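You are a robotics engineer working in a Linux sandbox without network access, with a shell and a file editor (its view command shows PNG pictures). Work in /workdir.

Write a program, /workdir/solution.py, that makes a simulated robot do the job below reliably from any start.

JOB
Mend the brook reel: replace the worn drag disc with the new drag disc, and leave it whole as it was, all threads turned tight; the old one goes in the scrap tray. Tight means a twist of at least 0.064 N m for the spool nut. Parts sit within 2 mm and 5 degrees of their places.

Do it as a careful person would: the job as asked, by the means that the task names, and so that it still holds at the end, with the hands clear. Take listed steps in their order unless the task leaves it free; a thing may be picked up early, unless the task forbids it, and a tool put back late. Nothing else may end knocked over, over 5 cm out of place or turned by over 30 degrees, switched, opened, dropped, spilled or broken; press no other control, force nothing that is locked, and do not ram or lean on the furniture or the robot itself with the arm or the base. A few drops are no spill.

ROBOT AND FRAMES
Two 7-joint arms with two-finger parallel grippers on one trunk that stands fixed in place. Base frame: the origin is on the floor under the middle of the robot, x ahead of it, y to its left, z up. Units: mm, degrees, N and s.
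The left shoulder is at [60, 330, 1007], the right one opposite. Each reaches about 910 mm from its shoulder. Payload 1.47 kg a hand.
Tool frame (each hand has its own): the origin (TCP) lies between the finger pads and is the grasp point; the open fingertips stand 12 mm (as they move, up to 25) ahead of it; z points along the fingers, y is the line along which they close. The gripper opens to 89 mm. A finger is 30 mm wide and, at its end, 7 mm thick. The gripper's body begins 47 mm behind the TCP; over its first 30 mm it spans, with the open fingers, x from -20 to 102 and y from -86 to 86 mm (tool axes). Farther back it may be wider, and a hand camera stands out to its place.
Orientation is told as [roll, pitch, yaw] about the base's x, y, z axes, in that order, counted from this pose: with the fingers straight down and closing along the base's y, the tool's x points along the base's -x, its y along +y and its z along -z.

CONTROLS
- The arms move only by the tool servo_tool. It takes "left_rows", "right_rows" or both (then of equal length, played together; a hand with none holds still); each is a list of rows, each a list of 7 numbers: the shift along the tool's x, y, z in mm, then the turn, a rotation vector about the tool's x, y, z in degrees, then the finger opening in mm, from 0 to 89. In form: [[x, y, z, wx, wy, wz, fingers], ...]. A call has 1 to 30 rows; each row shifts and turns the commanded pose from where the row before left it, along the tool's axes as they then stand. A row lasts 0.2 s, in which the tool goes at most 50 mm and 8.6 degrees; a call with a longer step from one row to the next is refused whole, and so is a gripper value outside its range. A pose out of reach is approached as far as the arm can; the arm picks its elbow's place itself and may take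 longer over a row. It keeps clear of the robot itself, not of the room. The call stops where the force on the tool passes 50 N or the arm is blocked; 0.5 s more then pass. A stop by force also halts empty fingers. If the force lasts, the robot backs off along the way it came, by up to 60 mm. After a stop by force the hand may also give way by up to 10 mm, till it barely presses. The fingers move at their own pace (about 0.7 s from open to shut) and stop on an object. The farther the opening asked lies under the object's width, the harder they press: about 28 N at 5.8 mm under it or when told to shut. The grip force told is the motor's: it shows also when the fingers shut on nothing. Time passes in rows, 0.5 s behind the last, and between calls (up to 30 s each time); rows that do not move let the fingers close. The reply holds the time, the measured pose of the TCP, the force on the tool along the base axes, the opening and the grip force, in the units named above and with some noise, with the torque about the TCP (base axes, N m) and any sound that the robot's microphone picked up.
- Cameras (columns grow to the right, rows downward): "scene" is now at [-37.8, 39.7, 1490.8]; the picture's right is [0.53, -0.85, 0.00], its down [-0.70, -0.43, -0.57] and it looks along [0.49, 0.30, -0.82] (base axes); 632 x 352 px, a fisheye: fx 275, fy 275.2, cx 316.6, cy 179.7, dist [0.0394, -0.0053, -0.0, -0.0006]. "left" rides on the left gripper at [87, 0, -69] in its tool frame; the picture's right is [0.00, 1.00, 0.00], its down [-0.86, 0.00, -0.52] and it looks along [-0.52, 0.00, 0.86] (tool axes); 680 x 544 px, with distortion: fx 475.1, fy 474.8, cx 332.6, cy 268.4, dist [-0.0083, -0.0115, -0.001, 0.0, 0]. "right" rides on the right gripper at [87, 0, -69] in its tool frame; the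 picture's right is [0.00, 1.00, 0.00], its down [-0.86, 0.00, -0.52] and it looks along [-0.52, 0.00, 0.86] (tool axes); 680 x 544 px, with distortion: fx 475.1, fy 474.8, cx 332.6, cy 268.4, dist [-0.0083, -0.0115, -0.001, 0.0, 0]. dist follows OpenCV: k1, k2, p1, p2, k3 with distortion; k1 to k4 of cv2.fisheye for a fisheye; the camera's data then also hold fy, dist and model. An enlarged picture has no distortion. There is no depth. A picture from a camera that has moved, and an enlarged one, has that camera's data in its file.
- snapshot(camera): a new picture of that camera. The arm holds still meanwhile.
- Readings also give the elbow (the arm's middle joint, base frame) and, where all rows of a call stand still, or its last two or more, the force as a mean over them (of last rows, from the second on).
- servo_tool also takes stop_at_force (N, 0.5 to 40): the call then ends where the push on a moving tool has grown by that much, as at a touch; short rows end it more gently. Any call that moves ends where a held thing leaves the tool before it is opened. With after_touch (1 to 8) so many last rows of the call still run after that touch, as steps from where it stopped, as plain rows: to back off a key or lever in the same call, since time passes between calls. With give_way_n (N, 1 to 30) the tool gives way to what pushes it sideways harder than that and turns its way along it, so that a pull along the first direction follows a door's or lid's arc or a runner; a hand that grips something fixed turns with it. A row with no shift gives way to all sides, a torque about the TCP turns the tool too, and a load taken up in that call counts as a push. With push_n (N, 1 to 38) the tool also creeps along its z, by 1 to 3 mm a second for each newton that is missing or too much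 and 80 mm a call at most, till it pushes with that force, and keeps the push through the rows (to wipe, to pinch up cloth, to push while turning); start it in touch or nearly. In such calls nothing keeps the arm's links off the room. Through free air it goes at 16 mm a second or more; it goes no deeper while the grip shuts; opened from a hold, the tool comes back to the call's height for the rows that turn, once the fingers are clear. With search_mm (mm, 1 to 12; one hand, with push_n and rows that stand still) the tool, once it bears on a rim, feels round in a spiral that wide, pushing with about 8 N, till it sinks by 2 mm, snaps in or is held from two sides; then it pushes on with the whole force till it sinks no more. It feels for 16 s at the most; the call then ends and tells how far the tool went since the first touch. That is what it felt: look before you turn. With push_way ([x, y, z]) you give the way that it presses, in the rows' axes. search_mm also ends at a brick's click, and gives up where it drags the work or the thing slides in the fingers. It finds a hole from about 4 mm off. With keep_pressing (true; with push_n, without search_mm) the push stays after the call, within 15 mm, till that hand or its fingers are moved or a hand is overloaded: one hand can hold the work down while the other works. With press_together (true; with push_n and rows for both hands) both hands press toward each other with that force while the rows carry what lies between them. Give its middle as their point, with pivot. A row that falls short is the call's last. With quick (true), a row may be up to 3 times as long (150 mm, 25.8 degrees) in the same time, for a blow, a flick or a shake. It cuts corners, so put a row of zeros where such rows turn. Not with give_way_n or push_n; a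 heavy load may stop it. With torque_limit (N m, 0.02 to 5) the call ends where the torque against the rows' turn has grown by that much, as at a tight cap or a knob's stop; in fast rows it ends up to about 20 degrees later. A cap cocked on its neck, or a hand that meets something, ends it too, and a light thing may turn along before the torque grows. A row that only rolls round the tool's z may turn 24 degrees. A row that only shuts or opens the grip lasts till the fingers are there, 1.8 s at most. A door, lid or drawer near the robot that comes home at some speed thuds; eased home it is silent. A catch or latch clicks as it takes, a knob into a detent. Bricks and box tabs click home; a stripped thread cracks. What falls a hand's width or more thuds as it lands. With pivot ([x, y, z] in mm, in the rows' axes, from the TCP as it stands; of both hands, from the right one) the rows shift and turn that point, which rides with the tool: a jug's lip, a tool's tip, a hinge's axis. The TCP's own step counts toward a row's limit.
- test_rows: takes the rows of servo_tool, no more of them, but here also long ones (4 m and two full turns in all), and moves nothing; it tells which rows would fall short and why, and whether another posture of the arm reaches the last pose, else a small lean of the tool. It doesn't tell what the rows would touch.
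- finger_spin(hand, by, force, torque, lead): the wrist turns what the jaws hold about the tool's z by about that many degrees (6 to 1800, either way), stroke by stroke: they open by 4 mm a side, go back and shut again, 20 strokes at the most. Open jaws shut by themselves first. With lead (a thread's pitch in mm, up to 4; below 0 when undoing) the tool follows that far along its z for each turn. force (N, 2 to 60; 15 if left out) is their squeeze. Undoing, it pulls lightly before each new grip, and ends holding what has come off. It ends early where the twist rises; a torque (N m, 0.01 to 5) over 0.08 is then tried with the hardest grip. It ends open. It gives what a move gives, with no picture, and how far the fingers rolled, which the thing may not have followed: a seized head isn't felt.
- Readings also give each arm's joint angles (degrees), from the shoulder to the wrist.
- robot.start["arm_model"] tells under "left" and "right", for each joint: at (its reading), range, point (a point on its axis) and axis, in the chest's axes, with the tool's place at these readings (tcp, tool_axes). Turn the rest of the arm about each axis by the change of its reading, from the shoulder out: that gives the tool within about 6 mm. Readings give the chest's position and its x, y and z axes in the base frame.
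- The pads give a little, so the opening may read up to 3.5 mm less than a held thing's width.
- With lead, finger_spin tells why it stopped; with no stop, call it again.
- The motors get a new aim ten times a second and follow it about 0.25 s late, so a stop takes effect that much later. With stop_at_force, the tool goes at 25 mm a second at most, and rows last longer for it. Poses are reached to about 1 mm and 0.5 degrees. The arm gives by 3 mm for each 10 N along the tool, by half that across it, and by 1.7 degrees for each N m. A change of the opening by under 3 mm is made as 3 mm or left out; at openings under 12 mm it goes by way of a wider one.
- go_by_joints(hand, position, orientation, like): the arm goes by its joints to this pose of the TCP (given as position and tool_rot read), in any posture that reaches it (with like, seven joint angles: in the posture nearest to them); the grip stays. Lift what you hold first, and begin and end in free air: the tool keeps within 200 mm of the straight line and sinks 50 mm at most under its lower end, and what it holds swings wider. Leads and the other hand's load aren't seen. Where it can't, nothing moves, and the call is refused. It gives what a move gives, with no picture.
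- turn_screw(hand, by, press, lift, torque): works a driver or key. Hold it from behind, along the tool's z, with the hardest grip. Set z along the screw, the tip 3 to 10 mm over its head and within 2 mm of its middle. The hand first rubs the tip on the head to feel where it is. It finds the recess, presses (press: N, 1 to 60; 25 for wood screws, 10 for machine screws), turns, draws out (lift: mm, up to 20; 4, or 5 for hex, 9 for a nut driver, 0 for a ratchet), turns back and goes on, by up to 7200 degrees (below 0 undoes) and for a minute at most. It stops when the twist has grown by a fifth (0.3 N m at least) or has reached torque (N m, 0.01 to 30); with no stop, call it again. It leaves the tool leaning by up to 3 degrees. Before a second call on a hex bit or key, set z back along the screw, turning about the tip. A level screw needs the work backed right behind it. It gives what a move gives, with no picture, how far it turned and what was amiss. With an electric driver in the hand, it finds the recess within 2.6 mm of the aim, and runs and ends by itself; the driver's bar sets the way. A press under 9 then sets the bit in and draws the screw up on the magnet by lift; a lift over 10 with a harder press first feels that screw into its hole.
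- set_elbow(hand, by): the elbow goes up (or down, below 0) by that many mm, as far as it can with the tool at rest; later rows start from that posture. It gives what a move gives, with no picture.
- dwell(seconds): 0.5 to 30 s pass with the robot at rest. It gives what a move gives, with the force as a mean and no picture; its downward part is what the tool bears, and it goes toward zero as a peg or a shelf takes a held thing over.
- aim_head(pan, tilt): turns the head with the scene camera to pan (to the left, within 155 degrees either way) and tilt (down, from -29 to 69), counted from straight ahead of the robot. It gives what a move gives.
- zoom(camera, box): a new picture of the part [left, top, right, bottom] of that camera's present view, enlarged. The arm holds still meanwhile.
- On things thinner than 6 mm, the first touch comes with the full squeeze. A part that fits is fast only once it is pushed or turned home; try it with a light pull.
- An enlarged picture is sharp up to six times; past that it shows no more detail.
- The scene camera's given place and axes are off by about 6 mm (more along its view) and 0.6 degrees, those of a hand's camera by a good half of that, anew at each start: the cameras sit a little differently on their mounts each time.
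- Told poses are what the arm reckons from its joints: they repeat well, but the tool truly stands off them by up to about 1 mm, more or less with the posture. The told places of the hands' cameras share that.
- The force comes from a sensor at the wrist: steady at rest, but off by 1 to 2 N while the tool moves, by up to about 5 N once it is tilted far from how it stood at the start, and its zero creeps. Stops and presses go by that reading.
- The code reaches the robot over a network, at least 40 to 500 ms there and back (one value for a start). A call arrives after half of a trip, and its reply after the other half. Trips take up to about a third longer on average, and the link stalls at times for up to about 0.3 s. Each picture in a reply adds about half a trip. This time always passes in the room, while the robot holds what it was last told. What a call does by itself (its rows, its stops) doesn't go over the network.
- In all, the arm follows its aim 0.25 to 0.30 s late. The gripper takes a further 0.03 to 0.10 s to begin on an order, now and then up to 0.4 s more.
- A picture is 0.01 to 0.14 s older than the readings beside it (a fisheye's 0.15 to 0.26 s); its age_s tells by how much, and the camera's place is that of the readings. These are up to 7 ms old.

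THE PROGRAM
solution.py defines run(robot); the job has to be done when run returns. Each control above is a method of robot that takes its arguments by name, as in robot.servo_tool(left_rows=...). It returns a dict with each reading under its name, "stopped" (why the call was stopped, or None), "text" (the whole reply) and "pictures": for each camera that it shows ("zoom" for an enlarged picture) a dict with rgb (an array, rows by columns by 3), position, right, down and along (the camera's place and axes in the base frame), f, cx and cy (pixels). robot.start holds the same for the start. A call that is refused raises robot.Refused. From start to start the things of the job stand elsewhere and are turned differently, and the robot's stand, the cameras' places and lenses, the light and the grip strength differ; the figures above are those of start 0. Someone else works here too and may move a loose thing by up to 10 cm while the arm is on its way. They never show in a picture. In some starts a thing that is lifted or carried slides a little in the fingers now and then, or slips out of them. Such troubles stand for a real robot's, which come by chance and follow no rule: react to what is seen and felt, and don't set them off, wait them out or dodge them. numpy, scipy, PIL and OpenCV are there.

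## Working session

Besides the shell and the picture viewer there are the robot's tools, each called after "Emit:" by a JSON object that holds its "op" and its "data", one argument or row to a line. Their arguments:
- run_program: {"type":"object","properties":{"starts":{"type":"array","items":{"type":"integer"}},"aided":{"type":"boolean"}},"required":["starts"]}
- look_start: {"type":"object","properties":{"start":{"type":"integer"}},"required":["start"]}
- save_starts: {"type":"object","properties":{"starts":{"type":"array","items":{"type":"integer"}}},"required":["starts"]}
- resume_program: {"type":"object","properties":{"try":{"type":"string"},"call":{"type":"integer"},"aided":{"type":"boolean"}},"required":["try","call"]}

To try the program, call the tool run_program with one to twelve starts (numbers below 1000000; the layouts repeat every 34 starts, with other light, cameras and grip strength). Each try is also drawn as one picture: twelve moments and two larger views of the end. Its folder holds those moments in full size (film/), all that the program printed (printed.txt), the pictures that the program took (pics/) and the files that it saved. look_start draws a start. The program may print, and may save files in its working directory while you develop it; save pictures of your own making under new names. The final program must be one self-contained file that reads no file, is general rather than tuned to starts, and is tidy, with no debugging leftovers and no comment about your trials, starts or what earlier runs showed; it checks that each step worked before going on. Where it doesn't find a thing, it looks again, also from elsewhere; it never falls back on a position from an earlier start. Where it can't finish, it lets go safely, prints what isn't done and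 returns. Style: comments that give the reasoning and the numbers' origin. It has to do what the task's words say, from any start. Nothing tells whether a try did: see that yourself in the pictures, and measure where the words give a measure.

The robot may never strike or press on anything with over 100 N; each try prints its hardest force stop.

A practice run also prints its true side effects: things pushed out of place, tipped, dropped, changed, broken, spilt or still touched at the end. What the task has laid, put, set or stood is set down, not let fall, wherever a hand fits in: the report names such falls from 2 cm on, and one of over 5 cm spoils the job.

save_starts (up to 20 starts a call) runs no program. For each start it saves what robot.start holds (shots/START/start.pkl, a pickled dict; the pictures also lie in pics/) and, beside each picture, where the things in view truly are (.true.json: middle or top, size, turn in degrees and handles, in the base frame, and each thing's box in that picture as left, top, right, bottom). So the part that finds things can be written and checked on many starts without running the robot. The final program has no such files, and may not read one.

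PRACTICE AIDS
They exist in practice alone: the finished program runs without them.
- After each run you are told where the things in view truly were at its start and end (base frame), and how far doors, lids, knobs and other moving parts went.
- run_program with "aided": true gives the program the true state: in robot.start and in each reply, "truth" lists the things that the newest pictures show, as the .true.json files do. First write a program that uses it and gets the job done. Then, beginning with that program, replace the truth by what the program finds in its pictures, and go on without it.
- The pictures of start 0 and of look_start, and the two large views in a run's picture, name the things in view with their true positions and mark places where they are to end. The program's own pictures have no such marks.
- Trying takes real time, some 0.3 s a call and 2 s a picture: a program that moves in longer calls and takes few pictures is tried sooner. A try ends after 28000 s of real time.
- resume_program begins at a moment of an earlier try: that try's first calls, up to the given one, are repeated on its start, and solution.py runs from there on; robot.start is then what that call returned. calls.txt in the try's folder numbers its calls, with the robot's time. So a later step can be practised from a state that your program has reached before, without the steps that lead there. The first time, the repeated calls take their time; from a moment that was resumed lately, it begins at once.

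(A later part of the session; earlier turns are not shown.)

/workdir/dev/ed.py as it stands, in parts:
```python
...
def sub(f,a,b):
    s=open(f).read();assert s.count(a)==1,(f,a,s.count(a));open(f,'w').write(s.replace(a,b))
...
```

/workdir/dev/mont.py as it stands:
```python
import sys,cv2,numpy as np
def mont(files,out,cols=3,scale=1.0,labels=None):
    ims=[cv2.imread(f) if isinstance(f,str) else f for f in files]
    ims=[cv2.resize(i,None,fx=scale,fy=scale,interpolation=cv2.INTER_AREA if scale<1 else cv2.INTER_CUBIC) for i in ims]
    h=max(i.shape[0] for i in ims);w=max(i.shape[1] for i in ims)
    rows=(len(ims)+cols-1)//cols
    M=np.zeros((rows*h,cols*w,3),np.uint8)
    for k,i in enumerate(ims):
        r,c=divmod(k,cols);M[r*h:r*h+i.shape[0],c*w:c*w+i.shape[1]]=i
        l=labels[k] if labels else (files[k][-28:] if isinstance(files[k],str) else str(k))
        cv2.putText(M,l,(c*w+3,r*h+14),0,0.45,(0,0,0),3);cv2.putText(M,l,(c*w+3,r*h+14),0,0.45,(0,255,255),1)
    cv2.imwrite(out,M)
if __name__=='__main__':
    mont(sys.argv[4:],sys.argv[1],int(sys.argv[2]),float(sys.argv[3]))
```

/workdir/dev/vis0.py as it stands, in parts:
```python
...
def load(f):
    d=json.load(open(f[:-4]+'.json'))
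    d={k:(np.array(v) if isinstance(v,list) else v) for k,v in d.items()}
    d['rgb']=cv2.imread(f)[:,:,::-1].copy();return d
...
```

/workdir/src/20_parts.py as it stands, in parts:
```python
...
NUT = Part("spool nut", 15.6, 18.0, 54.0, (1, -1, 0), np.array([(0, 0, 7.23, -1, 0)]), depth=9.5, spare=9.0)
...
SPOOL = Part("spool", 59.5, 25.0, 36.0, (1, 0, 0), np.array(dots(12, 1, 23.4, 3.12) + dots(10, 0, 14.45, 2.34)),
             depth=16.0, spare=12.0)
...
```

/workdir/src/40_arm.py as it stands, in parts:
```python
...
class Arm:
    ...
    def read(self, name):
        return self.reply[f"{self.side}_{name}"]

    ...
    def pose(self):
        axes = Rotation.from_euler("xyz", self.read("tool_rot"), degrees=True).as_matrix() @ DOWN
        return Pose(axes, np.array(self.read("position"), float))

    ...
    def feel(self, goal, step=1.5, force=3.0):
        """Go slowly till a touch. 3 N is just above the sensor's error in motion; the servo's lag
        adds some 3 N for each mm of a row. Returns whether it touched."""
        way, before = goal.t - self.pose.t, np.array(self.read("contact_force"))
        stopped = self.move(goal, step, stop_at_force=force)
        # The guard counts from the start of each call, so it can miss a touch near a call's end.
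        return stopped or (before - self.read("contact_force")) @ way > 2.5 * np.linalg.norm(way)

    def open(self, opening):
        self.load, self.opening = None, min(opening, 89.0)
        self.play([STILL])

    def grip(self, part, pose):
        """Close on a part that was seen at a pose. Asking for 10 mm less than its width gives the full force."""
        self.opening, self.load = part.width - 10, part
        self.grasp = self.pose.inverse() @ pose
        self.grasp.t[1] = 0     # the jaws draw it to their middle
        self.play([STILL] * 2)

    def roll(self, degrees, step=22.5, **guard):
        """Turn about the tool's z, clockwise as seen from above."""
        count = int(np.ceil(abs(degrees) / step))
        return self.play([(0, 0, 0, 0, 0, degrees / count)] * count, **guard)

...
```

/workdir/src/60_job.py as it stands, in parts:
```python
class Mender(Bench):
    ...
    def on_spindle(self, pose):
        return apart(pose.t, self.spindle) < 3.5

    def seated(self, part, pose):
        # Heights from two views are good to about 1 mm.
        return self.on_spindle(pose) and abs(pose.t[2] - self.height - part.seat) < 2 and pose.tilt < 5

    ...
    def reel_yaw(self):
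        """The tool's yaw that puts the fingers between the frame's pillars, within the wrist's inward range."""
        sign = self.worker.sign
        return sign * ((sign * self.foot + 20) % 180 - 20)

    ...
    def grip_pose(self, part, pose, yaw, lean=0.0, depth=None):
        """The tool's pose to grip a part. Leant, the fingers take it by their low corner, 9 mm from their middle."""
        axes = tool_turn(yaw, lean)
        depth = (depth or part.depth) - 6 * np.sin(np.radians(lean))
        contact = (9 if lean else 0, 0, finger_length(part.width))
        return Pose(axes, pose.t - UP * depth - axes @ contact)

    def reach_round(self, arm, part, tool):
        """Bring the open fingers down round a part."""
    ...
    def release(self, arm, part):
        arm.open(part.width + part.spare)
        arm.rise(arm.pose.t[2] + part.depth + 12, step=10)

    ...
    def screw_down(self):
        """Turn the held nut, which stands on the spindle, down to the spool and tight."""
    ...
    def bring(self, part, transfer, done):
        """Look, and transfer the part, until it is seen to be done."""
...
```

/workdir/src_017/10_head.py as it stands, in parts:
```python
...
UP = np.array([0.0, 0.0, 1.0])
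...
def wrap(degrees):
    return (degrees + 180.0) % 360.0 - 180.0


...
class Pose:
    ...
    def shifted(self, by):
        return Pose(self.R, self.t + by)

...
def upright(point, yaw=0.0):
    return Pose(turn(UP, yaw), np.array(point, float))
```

```bash
cd /workdir && cat src/60_job.py
```

```text
class Mender(Bench):
    """The job. Every transfer is repeated until a look shows the part where it should be."""

    def __init__(self, robot):
        super().__init__(robot)
        self.undone = 0.0       # degrees by which the nut has been turned loose
        self.tight = False
        self.spare_place = None     # where the part in hand can be set down if need be

    # ---- where a part is

    def on_spindle(self, pose):
        return apart(pose.t, self.spindle) < 3.5

    def seated(self, part, pose):
        # Heights from two views are good to about 1 mm.
        return self.on_spindle(pose) and abs(pose.t[2] - self.height - part.seat) < 2 and pose.tilt < 5

    def clear_of_reel(self, part, pose):
        """Off the cradle plate, which is 100 by 92 mm with its middle 8 mm toward the foot."""
        offset = upright(self.spindle, self.foot).inverse().apply(pose.t)[:2] - (8, 0)
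        return np.max(np.abs(offset) - (50, 46)) > part.width / 2

    def in_tray(self, part, pose):
        if apart(pose.t, self.tray.t) > 150:
            return False
        offset = self.locate_tray().inverse().apply(pose.t)
        return np.all(np.abs(offset[:2]) < np.array(TRAY_SIZE) / 2 - 12) and offset[2] < part.height + 4

    # ---- handling

    def reel_yaw(self):
        """The tool's yaw that puts the fingers between the frame's pillars, within the wrist's inward range."""
        sign = self.worker.sign
        return sign * ((sign * self.foot + 20) % 180 - 20)

    def grip_yaw(self, arm, part, pose):
        """The yaw to take a part with: one that the wrist allows and that keeps the fingers off its neighbours."""
        if self.on_spindle(pose):
            return self.reel_yaw()
        easy = arm.easy_yaw(pose.t)
        if arm.lean(pose.t):
            return easy
        if part is SPOOL:
            # Held so, it goes back into the reel with its knob where it was.
            yaw = easy + wrap(self.reel_yaw() + pose.yaw - self.reel.yaw - easy)
            if -8 < (yaw - easy) * arm.sign < 100:
                return yaw
        things = [(self.spindle, 55), (self.tray.t, 50)] if apart(pose.t, self.tray.t) > 45 else [(self.spindle, 55)]
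        things += [(place.t, other.width / 2) for other, place in self.places.items() if other is not part]

        def room(yaw):
            fingers = [pose.t + side * (part.width / 2 + 15) * heading(yaw + 90) for side in (-1, 1)]
            return min(25, *(apart(finger, middle) - radius for finger in fingers for middle, radius in things))

        return max((easy + arm.sign * inward for inward in range(0, 91, 15)), key=room)

    def grip_pose(self, part, pose, yaw, lean=0.0, depth=None):
        """The tool's pose to grip a part. Leant, the fingers take it by their low corner, 9 mm from their middle."""
        axes = tool_turn(yaw, lean)
        depth = (depth or part.depth) - 6 * np.sin(np.radians(lean))
        contact = (9 if lean else 0, 0, finger_length(part.width))
        return Pose(axes, pose.t - UP * depth - axes @ contact)

    def reach_round(self, arm, part, tool):
        """Bring the open fingers down round a part."""
        above = tool.shifted(UP * (part.depth + 6))
        self.travel(arm, above, part.width + part.spare)
        arm.settle(above, within=1.0)
        if arm.feel(tool, step=2.5) and arm.pose.t[2] > tool.t[2] + 1.5:
            raise Mishap(f"the fingers met something over the {part.name}")
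        arm.settle(tool, within=0.8)

    def pick(self, arm, part, pose):
        """Take hold of a part and note how it sits in the fingers. Returns the tool's yaw and lean."""
        if part is NUT and self.on_spindle(pose):
            return self.unscrew(), 0.0
        yaw, lean = self.grip_yaw(arm, part, pose), 0.0 if self.on_spindle(pose) else arm.lean(pose.t)
        if lean > MOST_LEAN:
            raise Stuck(f"the {part.name} lies out of reach")
        if self.on_spindle(pose) and part is not SPOOL:
            pose = upright((*self.spindle[:2], pose.t[2]))
        self.reach_round(arm, part, self.grip_pose(part, pose, yaw, lean))
        arm.grip(part, pose)
        if part is not WORN:
            view = arm.look(pose.t, part.width / 2 + 8)
            expected = arm.tool_in(view) @ arm.grasp
            seen, share = fit([view], part, expected, free_height=True)
            if share > 0.5 and abs(seen.t[2] - expected.t[2]) < 3:
                arm.grasp = arm.tool_in(view).inverse() @ seen
        return yaw, lean

    def carry(self, arm, point, axes):
        """Carry the load's face to above a point, no higher than what stands in the way, so that a slip does
        little harm. Returns the tool's pose that would bring the face to the point itself."""
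        part, start = arm.load, (arm.pose @ arm.grasp).t
        goal = Pose(axes, point - axes @ arm.grasp.t)
        way = np.linspace(start, point, 30)
        things = [(self.level(self.spindle, SPINDLE.seat), 55)]
        things += [(place.t, other.width / 2) for other, place in self.places.items() if other is not part]
        if part is not SPOOL:
            things.append((self.places[SPOOL].apply(KNOB), 5))
        tops = [top[2] for top, radius in things if min(apart(top, at) for at in way) < radius + part.width / 2 + 12]
        # The tray is always cleared, as someone may have moved it.
        face = max([self.height + TRAY_HEIGHT] + tops) + 4 + part.height
        arm.rise(arm.pose.t[2] + face - start[2], step=12)
        self.places[part] = upright(point)
        arm.move(goal.shifted(UP * (face - point[2])), step=25)
        return goal

    def release(self, arm, part):
        arm.open(part.width + part.spare)
        arm.rise(arm.pose.t[2] + part.depth + 12, step=10)

    def put_down(self, arm, point, axes):
        """Set the load down on the bench or in the tray; point is the ground under it."""
        part = arm.load
        goal = self.carry(arm, point + UP * part.height, axes)
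        # Anything unforeseen is lower than the tray, and is felt on the way down.
        touched = arm.feel(goal.shifted(UP * 6), step=4) or arm.feel(goal.shifted(UP * -4))
        if touched and arm.pose.t[2] > goal.t[2] + 9:
            raise Mishap(f"the {part.name} met something on its way down")
        self.places[part] = upright(point + UP * part.height, (arm.pose @ arm.grasp).yaw)
        self.release(arm, part)

    def check_grasp(self, arm):
        """Look whether the load has slid in the fingers, and follow it if it has."""
        part = arm.load
        view = arm.look((arm.pose @ arm.grasp).t, part.width / 2 + 8)
        expected = arm.tool_in(view) @ arm.grasp
        seen, share = fit([view], part, expected)
        if share > 0.55 and np.linalg.norm(seen.t - expected.t) < 0.4:
            return
        trials = [fit([view], part, expected.shifted(UP * -drop), True, True) for drop in (0, 2, 4, 6)]
        seen, share = max(trials, key=lambda trial: trial[1])
        if share < 0.55 or seen.tilt > 6:
            raise Mishap(f"the {part.name} sits askew in the fingers")
        arm.grasp = arm.tool_in(view).inverse() @ seen

    def thread_on(self, arm, rest, axes):
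        """Lower the load over the spindle till its face is at rest (a height over the bench)."""
        part = arm.load
        self.carry(arm, self.level(self.spindle, rest), axes)
        self.check_grasp(arm)
        goal = Pose(axes, self.level(self.spindle, rest) - axes @ arm.grasp.t)
        tip = goal.shifted(UP * (SPINDLE.seat + part.height - rest))      # the load's foot level with the tip
        # The aim is put right on the way down, so that the joints' play stays on one side.
        arm.move(tip.shifted(UP * 2.5))
        if apart(arm.pose.t, tip.t) > 0.5:
            arm.move(Pose(arm.pose.R, tip.t + UP * 1.2))
        # The spindle's cone and shoulder take up about 1 mm; if the part lands on one, places round it are tried.
        drift = np.zeros(3)
        for shift in [np.zeros(3)] * 2 + [radius * heading(angle) for radius in (1, 2) for angle in (0, 180, 90, 270)]:
            aim = Pose(arm.pose.R, goal.t + shift - drift)
            if drift.any():
                arm.move(Pose(aim.R, np.array([*aim.t[:2], arm.pose.t[2] + 2.5])))
            # Sliding down it rubs with up to 3 N, since the cradle lets the reel follow only so far.
            arm.feel(aim.shifted(UP * -3.5), step=0.8 if part is NUT else 1.2, force=4.5)
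            if arm.pose.t[2] < goal.t[2] + 1.5:
                return
            drift = (arm.pose.t - aim.t) * (1, 1, 0)
        if part is not NUT or self.nut_is_free():
            raise Mishap(f"the {part.name} does not go onto the spindle")

    def let_go(self, arm):
        """After a mishap: set down whatever the fingers may still hold, open them and draw back."""
        part, arm.load = arm.load, None
        if part is not None:
            def held():
                return arm.read("width") > arm.opening + 3

            face = arm.pose @ arm.grasp
            # What is threaded on the spindle stays there: lifting it might drag the reel out of its cradle.
            threaded = self.on_spindle(face) and face.t[2] - part.height < self.height + SPINDLE.seat - 1.5
            if held() and not threaded and not self.clear_of_reel(part, face):
                arm.feel(arm.pose.shifted(UP * (self.height + SPINDLE.seat + 8 + part.height - face.t[2])), step=5)
                arm.feel(arm.pose.shifted((self.spare_place - face.t) * (1, 1, 0)), step=5)
            if held() and not threaded:
                arm.feel(Pose(arm.pose.R, self.level(arm.pose.t, finger_length(part.width))), step=2.5)
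            self.places[part] = upright(self.level(arm.pose.t, part.seat if threaded else part.height))
            arm.open(part.width + part.spare)
        if not arm.parked:
            arm.rise(self.height + NUT.seat + 35, step=10)

    # ---- the nut

    def stroke_start(self, clockwise):
        """Open fingers round the nut's top, 1.3 mm over the knob, at the start of a quarter turn.

        The strokes go round the place where the reel was found, in the middle of its play in the cradle.
        """
        arm = self.worker
        yaw = self.reel_yaw() + (90 * arm.sign if clockwise == (arm.sign > 0) else 0)
        return self.grip_pose(NUT, upright(self.level(self.reel.t, NUT.seat)), yaw, depth=4.7)

    def take_nut(self, start):
        """Grip the nut on the spindle; it stands 0.7 mm higher for each turn that it is undone."""
        arm = self.worker
        self.reach_round(arm, NUT, start)
        rise = 0.7 * np.clip(self.undone / 360, 0, THREAD_TURNS)
        arm.grip(NUT, upright(self.level(start.t, NUT.seat + rise)))

    def nut_is_free(self):
        """Lift the held nut a little. The reel lies loose in its cradle and follows while the thread holds."""
        arm, gripped = self.worker, self.worker.pose
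        arm.move(gripped.shifted(UP * 3.5), step=2, rest=1)
        spool, share = fit([arm.look(self.reel.t, 40)], SPOOL, upright(self.reel.t, self.places[SPOOL].yaw), True, True)
        if share > 0.3 and spool.t[2] < self.reel.t[2] + 1.5:
            return True
        arm.move(gripped, step=2)
        return False

    def unscrew(self):
        """Turn the nut off by quarter turns; ends holding it free. Returns the tool's yaw."""
        arm, start = self.worker, self.stroke_start(clockwise=False)
        self.tight = False
        self.take_nut(start)
        while self.undone < 360 * (THREAD_TURNS + 3):
            arm.roll(-90)
            self.undone += 90
            if self.undone >= 360 * THREAD_TURNS:
                grasp = arm.pose.inverse() @ upright(self.level(arm.pose.t, NUT.seat + 0.7 * THREAD_TURNS))
                if self.nut_is_free():
                    arm.grasp = grasp
                    return start.yaw + 270
            self.next_stroke(start)
        raise Mishap("the nut does not come off")

    def next_stroke(self, start):
        """Take a new grip at start. The place is put right by halves, as single readings scatter by 0.5 mm."""
        pose = self.worker.pose
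        error = start.t - pose.t
        self.worker.regrip(wrap(pose.yaw - start.yaw), start.R.T @ np.where(np.abs(error) > 0.5, error / 2, 0))

    def screw_down(self):
        """Turn the held nut, which stands on the spindle, down to the spool and tight."""
        arm, start = self.worker, self.stroke_start(clockwise=True)
        while self.undone > -360 * 2:
            # The running torque is under 0.02 N m and the readings scatter by as much again. In the last
            # turn the guard is keener and the rows are short, so that the stop comes in time.
            step, limit = (22.5, 0.07) if self.undone > 270 else (10, 0.04)
            if arm.roll(90, step, torque_limit=limit):
                self.next_stroke(start)
                self.tight = self.tighten()
                if self.tight:
                    return self.release(arm, NUT)
            self.undone -= 90
            self.next_stroke(start)
        self.undone = 360 * THREAD_TURNS
        raise Mishap("the nut does not take the thread")

    def tighten(self):
        """Turn on in small steps from a fresh grip, and tell whether the twist has passed what is asked.

        It climbs over some 20 degrees of the nut, and the hand gives as much again. Twice the twist asked
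        for covers the sensor's error of 0.01 N m; a weaker grip slips before that, which does no harm.
        """
        arm, twists = self.worker, []
        zero = arm.read("torque")[2]
        while len(twists) < 9 and max(twists, default=0) < 2 * TIGHT:
            arm.roll(6)
            twists.append(arm.read("torque")[2] - zero)
        return max(twists) > TIGHT + 0.025

    # ---- transfers

    def to_mat(self, part, pose, carrier, taker):
        self.spare_place = self.free_place(part, pose.t, carrier, taker)
        yaw, lean = self.pick(carrier, part, pose)
        # With the same lean it comes down level.
        self.put_down(carrier, self.spare_place, tool_turn(carrier.easy_yaw(self.spare_place), lean))

    def to_side(self, part, pose, arm):
        self.to_mat(part, pose, arm, self.worker)

    def to_tray(self, part, pose, arm):
        self.locate_tray()
        taker = self.tray_arm()
        if arm is not taker:
            return self.to_mat(part, pose, arm, taker)
        self.spare_place = self.tray.t
        self.pick(arm, part, pose)
        self.put_down(arm, self.tray.t, tool_turn(arm.easy_yaw(self.tray.t), min(arm.lean(self.tray.t), MOST_LEAN)))

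    def to_spindle(self, part, pose, arm):
        if arm is not self.worker or (arm.lean(pose.t) and not self.on_spindle(pose)) or pose.tilt > 4:
            return self.to_mat(part, pose, arm, self.worker)
        if part is NUT and self.on_spindle(pose):
            self.take_nut(self.stroke_start(clockwise=True))
            return self.screw_down()
        if not self.on_spindle(pose):
            self.spare_place = self.level(pose.t)
            self.sight_spindle()
        self.pick(arm, part, pose)
        if part is NUT:
            self.thread_on(arm, NUT.seat + 0.7 * THREAD_TURNS, self.stroke_start(clockwise=True).R)
            arm.move(arm.pose.shifted(UP * -0.5))       # about 2 N, for the thread to catch
            self.undone = 360 * THREAD_TURNS
            self.screw_down()
        else:
            self.thread_on(arm, part.seat, tool_turn(self.reel_yaw()))
            self.release(arm, part)

    def tray_arm(self):
        """Up to 12 degrees of lean a disc is still set down gently; farther off, the other hand takes over."""
        return self.worker if self.worker.lean(self.tray.t) < 12 else self.nearest_arm(self.tray.t)

    def bring(self, part, transfer, done):
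        """Look, and transfer the part, until it is seen to be done."""
        def choose_arm(point):
            if apart(point, self.spindle) < 30:
                return self.worker
            wished = self.tray_arm() if part is WORN else self.worker
            return self.nearest_arm(point) if wished.lean(point) else wished

        for _ in range(10):
            try:
                self.draw_back()
                pose = self.locate(part, choose_arm)
                if done(part, pose):
                    return
                transfer(part, pose, choose_arm(pose.t))
            except Mishap as mishap:
                print(f"Trying again: {mishap}.")
        raise Stuck(f"the {part.name} could not be brought to its place")

    def draw_back(self):
        for arm in self.arms:
            self.let_go(arm)

    # ---- the steps

    def prepare(self):
        """Find all that the job needs before the reel is opened."""
        for _ in range(3):
            try:
                self.draw_back()
                self.find_reel()
                self.calibrate_cameras()
                self.locate_tray()
                return
            except Mishap as mishap:
                print(f"Trying again: {mishap}.")
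        raise Stuck("the reel could not be measured")

    def steps(self):
        yield "find the reel and the scrap tray", self.prepare
        yield "have the new drag disc at hand", lambda: self.bring(
            NEW, self.to_side, lambda part, pose: not self.worker.lean(pose.t))
        yield "take off the spool nut", lambda: self.bring(NUT, self.to_side, self.clear_of_reel)
        yield "take off the spool", lambda: self.bring(SPOOL, self.to_side, self.clear_of_reel)
        yield "put the worn drag disc in the scrap tray", lambda: self.bring(WORN, self.to_tray, self.in_tray)
        yield "fit the new drag disc", lambda: self.bring(NEW, self.to_spindle, self.seated)
        yield "fit the spool", lambda: self.bring(SPOOL, self.to_spindle, self.seated)
        yield "turn the spool nut on tight", lambda: self.bring(
            NUT, self.to_spindle, lambda part, pose: self.tight and self.seated(part, pose))


def run(robot):
    mender = Mender(robot)
    steps = list(mender.steps())
    try:
        while steps:
            steps[0][1]()
            steps.pop(0)
        print("The reel is mended.")
    except (Stuck, Mishap, robot.Refused) as reason:
        print(f"Stopped: {reason}. Not done: {'; '.join(name for name, _ in steps)}.")
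    for arm in mender.arms:
        try:
            mender.let_go(arm)
            arm.park()
        except (Mishap, robot.Refused) as reason:
            print(f"The {arm.side} hand is not drawn back: {reason}.")
```

```bash
cd /workdir && python3 dev/sum.py 018 | cut -c1-260; cat dev/sum.py; cat dev/hook.py; cat dev/V.py; cat dev/lab1.py; cat build.sh
```

```text
0 h5 h6 h6 sp-131/-90 tw306:7 10 10 14 g25.9 END 710 -55 759 -129 0 | 716 -55 754 -91 0
2 h5 h5 h5 sp-132/-91 tw303:7 11 10 14 g25.8 END 710 45 759 -131 0 | 716 45 754 -91 0
3 h5 h15 h6 sp-132/-91 tw320:3 7 9 11 12 17 g27.2 END 710 -55 759 -134 0 | 716 -55 754 -91 0
4 h5 h5 h6 sp-130/-90 tw327:9 11 11 7 0 7 13 g25.9 END 710 95 759 -132 0 | 717 95 754 -91 0
5 h5 h1 [221 carry Mishap('the spool is not in the fingers')]->742 180 748 -135 0 h5 h6 sp-131/-90 tw322:7 6 2 9 12 15 g21.9 END 711 45 759 -130 0 | 717 45 754 -91 0
6 h5 h5 h8 sp-129/-89 tw295:5 12 13 g25.7 END 711 96 759 -130 0 | 717 95 754 -91 0
7 h5 h5 h5 sp-131/-90 tw311:0 -1 -1 0 -1 0 -1 -1 -1 g25.4 tw321:10 11 9 12 15 g25.2 END 710 -55 759 -133 0 | 716 -55 754 -91 0
8 [54 pick Mishap('the new drag disc is not in the fingers')]->710 35 734 -176 0 h5 h5 h5 sp-130/-89 tw331:10 11 16 g24.9 END 711 -54 759 -136 0 | 717 -55 754 -92 0
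10 h5 h4 h6 sp-131/-90 tw302:8 10 11 10 11 10 7 13 g26.3 END 710 46 759 -131 0 | 716 45 754 -91 0
12 [176 put_down Mishap('the worn drag disc is not in the fingers')]->664 316 738 -77 0 h5 h6 h6 sp-131/-90 tw304:6 10 10 15 g25.8 END 710 95 759 -132 0 | 716 95 754 -91 0
14 h5 h6 h6 sp-130/-91 tw305:7 7 12 10 15 g25.6 END 709 95 759 -130 0 | 716 95 754 -91 0
21 h5 h6 h6 sp-130/-89 tw314:9 11 10 11 7 9 11 9 6 g19.3 END 710 -55 759 -134 0 | 716 -55 754 -91 0
import sys,re,glob
for d in sorted(glob.glob(f'runs/{sys.argv[1]}_start*'),key=lambda s:int(s.split('start')[1])):
    L=open(d+'/log.txt').read().split('\n');n=0;T={};out=[];tw=None;last=None;hop=None;pend=None
    for i,l in enumerate(L):
        m=re.match(r'    #(\d+) ',l)
        if m:
            n=int(m[1]);t=re.search(r'\] T(-?[\d.]+) w([\d.]+)/([\d.]+)',l)
            if t:
                last=float(t[1]);g=t[3]
                if tw is not None: tw.append(last)
            if hop is not None and 'servo' in l: hop+=1
        if 'TRUE' in l:
            for s in l.strip()[5:].split('; '):
                k=re.match(r'(\D+?) (-?\d.*)',s);T[k[1].replace(' drag disc','').replace('reel ','').replace('spool nut','nut')]=k[2]
        if l.startswith('> thread_on'): hop=0
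        if l.startswith(('> release','> screw_down','!')) and hop is not None: out.append(f'h{hop}');hop=None
        if l.startswith('> screw_down'): out.append('sp'+T.get('spool','0 0 0 0').split()[3]+'/'+T.get('frame','0 0 0 0').split()[3])
        if l.startswith('> tighten'): tw=[last]
        if l.startswith('< tighten'):
            out.append('tw%d:%s g%s'%(n,' '.join('%d'%round(100*(x-tw[0])) for x in tw[1:]),g));tw=None
        if l.startswith('!') and not L[i-1].startswith('!'): out.append(f'[{n} {l[2:70]}]');pend=(n,len(out)-1)
        if pend and n>=pend[0]+3:
            k=[x for x in ('nut','new','worn','spool') if x in out[pend[1]]]
            if k: out[pend[1]]+='->'+T.get(k[0],'?')
            pend=None
    print(d.split('start')[1],' '.join(out),'END',T.get('spool'),'|',T.get('frame'))


# ======== development logging ========
import time as _time, traceback as _tb
_t0=_time.time();_L=open('log.txt','w');_R=[None];_prev={};_n=[0]
np.set_printoptions(precision=1,suppress=True,linewidth=250)
def _f(x):
    if isinstance(x,Pose): return 'P(%.1f %.1f %.1f y%.1f t%.1f)'%(*x.t,x.yaw,x.tilt)
    if isinstance(x,Part): return x.name.split()[0] if x is not NUT else 'nut'
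    if isinstance(x,Arm): return x.side
    if isinstance(x,View): return 'V'
    if isinstance(x,(float,np.floating)): return '%.2f'%x
    if isinstance(x,np.ndarray): return str(x) if x.size<5 else 'A'
    if isinstance(x,(list,tuple)): return '['+' '.join(_f(v) for v in x)+']'
    if callable(x): return getattr(x,'__name__','f')
    return str(x)
def _w(s): _L.write(s+'\n');_L.flush()
class _Robot:
    def __init__(s,r): s._r=r;s.start=r.start;s.Refused=r.Refused
    def __getattr__(s,name):
        def call(**kw):
            rep=getattr(s._r,name)(**kw);_n[0]+=1
            side=kw.get('hand') or kw.get('camera') or ('left' if 'left_rows' in kw else 'right' if 'right_rows' in kw else _R[0]);_R[0]=side
            ex=[l[:110] for l in rep['text'].split('\n') if l and not l.startswith(('left_','right_','chest','head','time_s','right joints','left joints'))] if name not in('zoom','snapshot') else ''
            tr=[]
            for t in rep.get('truth',[]):
                if 'size' in t and any(n in t['name'] for n in('spool','disc','frame','tray')):
                    v=' '.join('%d'%x for x in (*(t.get('centre') or t['top']),t['yaw'],t.get('tilt',0)))
                    key=t['name']+str('top' in t)
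                    if _prev.get(key)!=v: tr.append(t['name']+' '+v)
                    _prev[key]=v
            rows=kw.get(side+'_rows')
            if 'time_s' not in rep:_w('    #%d %s real %d'%(_n[0],name,_time.time()-_t0))
            else:_w('    #%d %s t%.1f %s %s %s %s F%s T%s w%s/%s J7 %d %s'%(_n[0],name[:5],rep['time_s'],side[0],'' if rows is None else 'n%d %s'%(len(rows),np.sum(rows,0)[:6]),rep[side+'_position'],rep[side+'_tool_rot'],rep[side+'_contact_force'],rep[side+'_torque'][2],rep[side+'_width'],rep[side+'_grasp_force'],rep[side+'_joint angles'][6],ex or ''))
            if tr:_w('      TRUE '+'; '.join(tr))
            return rep
        return call
def _wrap(owner,name,enter=True):
    g=owner[name] if isinstance(owner,dict) else getattr(owner,name)
    def h(*a,**k):
        b=a if isinstance(owner,dict) else a[1:]
        if enter:_w('> %s %s'%(name,' '.join(_f(x) for x in b)))
        try: r=g(*a,**k)
        except Exception as e:
            _w('! %s %r'%(name,e));raise
        if not enter or r is not None:_w('< %s %s = %s'%(name,'' if enter else ' '.join(_f(x) for x in b[1:]),_f(r)))
        return r
    h.__name__=name
    if isinstance(owner,dict): owner[name]=h
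    else: setattr(owner,name,h)
for _m in [k for c in (Bench,Mender) for k,v in vars(c).items() if callable(v) and k not in('__init__','level','nearest_arm','travel','sweep','steps','on_spindle','reel_yaw','draw_back','let_go','next_stroke','grip_pose','stroke_start','tray_arm','overview')]: _wrap(Mender,_m)
for _m in('fit','find_tray','foot_direction'): _wrap(globals(),_m,False)
_cal=calibrate
def calibrate(*a,**k):
    r=_cal(*a,**k);_w('< calibrate %s %s %s %.3f'%(r[0].t,np.round(to_rotvec(r[0].R)*10,1),_f(r[1]),r[2]));return r
_run=run
def run(robot):
    try:_run(_Robot(robot))
    except Exception:
        _w(_tb.format_exc());print(_tb.format_exc()[-600:])
    print('real s',int(_time.time()-_t0),'cpu',int(_time.process_time()))
import sys,glob,json,time,os
sys.path.insert(0,'/workdir/dev')
from vis0 import load
from mont import mont
for _f in sorted(glob.glob('/workdir/src/*.py')): exec(compile(open(_f).read(),_f,'exec'))
np.set_printoptions(precision=2,suppress=True,linewidth=200)
I=Pose(np.eye(3),np.zeros(3))
def bgr(v): return np.clip(v.rgb,0,255).astype(np.uint8)[:,:,::-1].copy()
def dotsat(v,P,im,col=(255,0,255)):
    for u in project(v.picture,v.camera,np.array(P)): cv2.circle(im,(int(u[0]*8),int(u[1]*8)),8,col,-1,cv2.LINE_AA,3)
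    return im
def draw(v,part,pose,col=(255,0,255),im=None):
    im=bgr(v) if im is None else im
    r,o=ring_points(part,1.0,pose.inverse().apply(v.camera.t));return dotsat(v,pose.apply(np.c_[r[:,:2]+o*r[:,2:3],0*r[:,0]]),im,col)
import pickle
def drops():
    D=[]
    for f in sorted(glob.glob('/workdir/runs/019*/drop*.pkl')):
        d=pickle.load(open(f,'rb'));d['file']=f.split('/')[-2][9:]+'/'+f[-5]
        d['P']={p.name:p for p in(NUT,SPOOL,NEW,WORN)}[d['part']];m=Pose(*d['mount']);d['views']=[View(p,m) for p in d['pics']];d['ov']=View(d['over'],m)
        if d['truth']['centre'][2]>700:D.append(d)
    return D
def tile(ims,cols,w=None):
    if w: ims=[cv2.resize(i,(w,w*i.shape[0]//i.shape[1]),interpolation=cv2.INTER_AREA) for i in ims]
    ims=ims+[ims[0]*0]*(-len(ims)%cols)
    cv2.imwrite('/workdir/dev/o.png',np.vstack([np.hstack(ims[i:i+cols]) for i in range(0,len(ims),cols)]))
def label(im,s): cv2.putText(im,s,(5,40),0,1.3,(255,0,255),3);return im

import pickle
def _lab(robot):
    m=Mender(robot);m.prepare();arm=m.worker
    rng=np.random.default_rng(int(abs(robot.start['right_position'][0]*1000+m.tray.t[0]*77)))
    names={NUT:'spool nut',SPOOL:'reel spool',NEW:'new drag disc',WORN:'worn drag disc'};k=[0]
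    def truth(part):
        for t in _T:
            if t['name']==names[part]: return t
    _T=[]
    def glance(point,half=None):
        rep=robot.snapshot(camera=arm.side);_T[:]=rep.get('truth',[]);return rep['pictures'][arm.side]
    def drop(part,pose):
        m.spare_place=m.level(m.spindle-(90,0,0))
        m.pick(arm,part,pose)
        d=heading(180+rng.uniform(-100,100));r=rng.uniform(3,65 if part is not SPOOL else 75)
        m.carry(arm,m.level(m.spindle+d*(r+rng.choice([-1,1])*12),30),tool_turn(m.reel_yaw()))
        step=arm.pose.R.T@((m.spindle+d*r-arm.pose.t)*(1,1,0))
        arm.load=None;s=rng.uniform(-8,8)
        arm.play([(*step/2,0,0,0,part.width+3),(*step/2,0,0,s,part.width+3),(*step/2,0,0,0,part.width+3),(*STILL,part.width+6)])
        arm.opening=part.width+6;arm.rise(860);robot.dwell(seconds=1.5)
        m.travel(arm,arm.vantage(m.level(m.spindle+d*r)-60*heading(arm.outward(m.spindle)),210));over=glance(None)
        t=truth(part)
        print(part.name[:9],int(r),t and (np.round(np.array(t['centre'])-m.spindle).astype(int).tolist(),t['tilt']))
        if t is None: return None
        c=np.array(t['centre']);m.places[part]=upright(c+UP*(part.height/2-(6 if part is SPOOL else 0)),t['yaw'])
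        if t['tilt']<3 and (c[2]-m.height>part.height/2+8 and part is not SPOOL or True) and not(apart(c,m.spindle)<55 and k[0]%2): return True
        pics=[]
        for pose in [arm.vantage(c,85,-30),arm.vantage(c,85,30)]+[Pose(tool_turn(arm.easy_yaw(c)+a*arm.sign),arm.vantage(c,85).t) for a in(70,140)]:
            try: m.travel(arm,pose);pics.append(arm.look(c,part.width/2+30).picture)
            except Mishap as e: print(e)
        pickle.dump(dict(part=part.name,truth=t,all=list(_T),pics=pics,over=over,mount=(arm.mount.R,arm.mount.t),height=m.height,spindle=m.spindle,foot=m.foot),open('drop%d.pkl'%k[0],'wb'));k[0]+=1
        return t['tilt']<3
    def drops(part,n):
        try:
            for _ in range(n):
                if part is NUT and m.on_spindle(m.places[part]) and _: return
                pose=m.locate(part,lambda p:arm)
                if not drop(part,pose): return
            m.bring(part,m.to_side,m.clear_of_reel)
        except (Mishap,Stuck) as e: print(e);m.draw_back()
    m.bring(NEW,m.to_side,lambda part,pose:not arm.lean(pose.t))
    drops(NUT,4)
    if rng.random()<0.45: drops(SPOOL,4)
    else: m.bring(SPOOL,m.to_side,m.clear_of_reel)
    if m.clear_of_reel(SPOOL,m.places[SPOOL]):
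        drops(WORN,3);drops(NEW,4)
_run=_lab
#!/bin/bash
cd /workdir; cat src/*.py > solution.py
[ "$1" = dev ] && cat dev/hook.py >> solution.py
python3 -m py_compile solution.py && wc -l solution.py
```

```bash
cd /workdir && cp -r src src_018 && cat dev/ed.py && python3 - <<'E'
exec(open('dev/ed.py').read())
sub(J,'''            arm.feel(aim.shifted(UP * -3.5), step=0.8 if part is NUT else 1.2, force=4.5)
            if arm.pose.t[2] < goal.t[2] + 1.5:
''','''            arm.feel(aim.shifted(UP * -3.5), step=0.8 if part is NUT else 1.2, force=4.5)
            if goal.t[2] + 1.5 <= arm.pose.t[2] < tip.t[2] - 6:
                # Past the shoulder it can only be rubbing, so it is pushed on from where it is.
                arm.feel(arm.pose.shifted(UP * (goal.t[2] - 3.5 - arm.pose.t[2])), step=1.2, force=6.0)
            if arm.pose.t[2] < goal.t[2] + 1.5:
''')
sub(J,'''            yaw = easy + wrap(self.reel_yaw() + pose.yaw - self.reel.yaw - easy)
''','''            yaw = easy + wrap(self.reel_yaw() + self.spool_turn(pose) - easy)
''')
sub(J,'''    def clear_of_reel(self, part, pose):''','''    def spool_turn(self, pose):
        """Clockwise turn that brings the spool's knob back; the nut drags it on by the last 1.5 degrees."""
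        return wrap(pose.yaw - self.reel.yaw - 1.5)

    def spool_fitted(self, part, pose):
        return self.seated(part, pose) and abs(self.spool_turn(pose)) < 3

    def clear_of_reel(self, part, pose):''')
sub(J,'''            return self.screw_down()
        if not self.on_spindle(pose):
''','''            return self.screw_down()
        if part is SPOOL and self.seated(part, pose):
            return self.turn_spool(pose)
        if not self.on_spindle(pose):
''')
sub(J,'''    def tray_arm(self):''','''    def turn_spool(self, pose):
        """Turn the seated spool toward its old place. Gripped 4.5 mm deep, the fingers pass over the pillars."""
        arm, by = self.worker, np.clip(self.spool_turn(pose), -90, 90)
        yaw = self.reel_yaw() + max(by * arm.sign, 0) * arm.sign
        self.reach_round(arm, SPOOL, self.grip_pose(SPOOL, pose, yaw, depth=4.5))
        arm.grip(SPOOL, pose)
        arm.roll(by, step=10, torque_limit=0.15)
        self.places[SPOOL] = upright(pose.t, pose.yaw - by)
        self.release(arm, SPOOL)

    def tray_arm(self):''')
sub(J,'self.bring(SPOOL, self.to_spindle, self.seated)','self.bring(SPOOL, self.to_spindle, self.spool_fitted)')
E
./build.sh; grep -n "tip" src/60_job.py | head; python3 -c "
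import pickle,glob
d=pickle.load(open(sorted(glob.glob('shots/*/start.pkl'))[0],'rb'))
for s in ('left','right'): print([j['range'] for j in d['arm_model'][s]['joints']] if 'joints' in d['arm_model'][s] else d['arm_model'][s])"
```

```text
import re
def sub(f,a,b):
    s=open(f).read();assert s.count(a)==1,(f,a,s.count(a));open(f,'w').write(s.replace(a,b))
def func(f,name,new,ind='    '):
    s=open(f).read()
    m=re.search(r'^%sdef %s\(.*?(?=^\n(?:%s(?:def |# ----|@)|\n\S)|\Z)'%(ind,name,ind),s,re.S|re.M);assert m,name
    e=m.end()
    if not new and s[e:e+1]=='\n': e+=1
    open(f,'w').write(s[:m.start()]+new+s[e:])
P,V,A,B,J='src/20_parts.py','src/30_vision.py','src/40_arm.py','src/50_bench.py','src/60_job.py'
1148 solution.py
155:        tip = goal.shifted(UP * (SPINDLE.seat + part.height - rest))      # the load's foot level with the tip
157:        arm.move(tip.shifted(UP * 2.5))
158:        if apart(arm.pose.t, tip.t) > 0.5:
159:            arm.move(Pose(arm.pose.R, tip.t + UP * 1.2))
168:            if goal.t[2] + 1.5 <= arm.pose.t[2] < tip.t[2] - 6:
{'at': [38.78, -18.2, -15.29, 123.89, -4.9, 73.77, -154.36], 'range': [[-175.0, 175.0], [-116.0, 118.0], [-175.0, 175.0], [-3.0, 181.0], [-175.0, 175.0], [-95.0, 178.0], [-175.0, 175.0]], 'point': [[60.0, 330.0, 0.0], [60.0, 330.0, 0.0], [-11.3, 387.3, 278.3], [34.8, 368.0, 294.2], [353.7, 222.5, 272.5], [353.7, 222.5, 272.5], [422.2, 189.7, 175.5]], 'axis': [[0.0, 0.0, -1.0], [0.6263, 0.7796, 0.0], [0.2435, -0.1956, -0.95], [0.4089, 0.9088, -0.0824], [-0.8658, 0.4149, 0.2797], [0.432, 0.9019, -0.0004], [0.0004, 0.0003, 1.0]], 'slides': [False, False, False, False, False, False, False], 'tcp': [422.2, 189.6, 25.7], 'tool_axes': [[-1.0, -0.0008, 0.0004], [-0.0007, 1.0, -0.0003], [-0.0004, -0.0003, -1.0]]}
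{'at': [77.29, -30.06, -48.16, 115.21, -21.96, 86.19, -145.15], 'range': [[-175.0, 175.0], [-116.0, 118.0], [-175.0, 175.0], [-3.0, 181.0], [-175.0, 175.0], [-95.0, 178.0], [-175.0, 175.0]], 'point': [[60.0, -330.0, 0.0], [60.0, -330.0, 0.0], [27.7, -473.2, 253.6], [72.5, -452.2, 271.1], [373.6, -278.3, 320.1], [373.6, -278.3, 320.1], [436.1, -234.9, 223.1]], 'axis': [[0.0, 0.0, 1.0], [-0.9755, 0.22, 0.0], [-0.1102, -0.4886, 0.8655], [-0.5088, 0.7758, 0.3732], [0.8194, 0.5694, -0.0664], [-0.5706, 0.8212, 0.0001], [-0.0001, 0.0001, -1.0]], 'slides': [False, False, False, False, False, False, False], 'tcp': [436.0, -234.9, 73.3], 'tool_axes': [[-1.0, 0.0009, 0.0001], [0.0009, 1.0, 0.0001], [-0.0001, 0.0001, -1.0]]}
```

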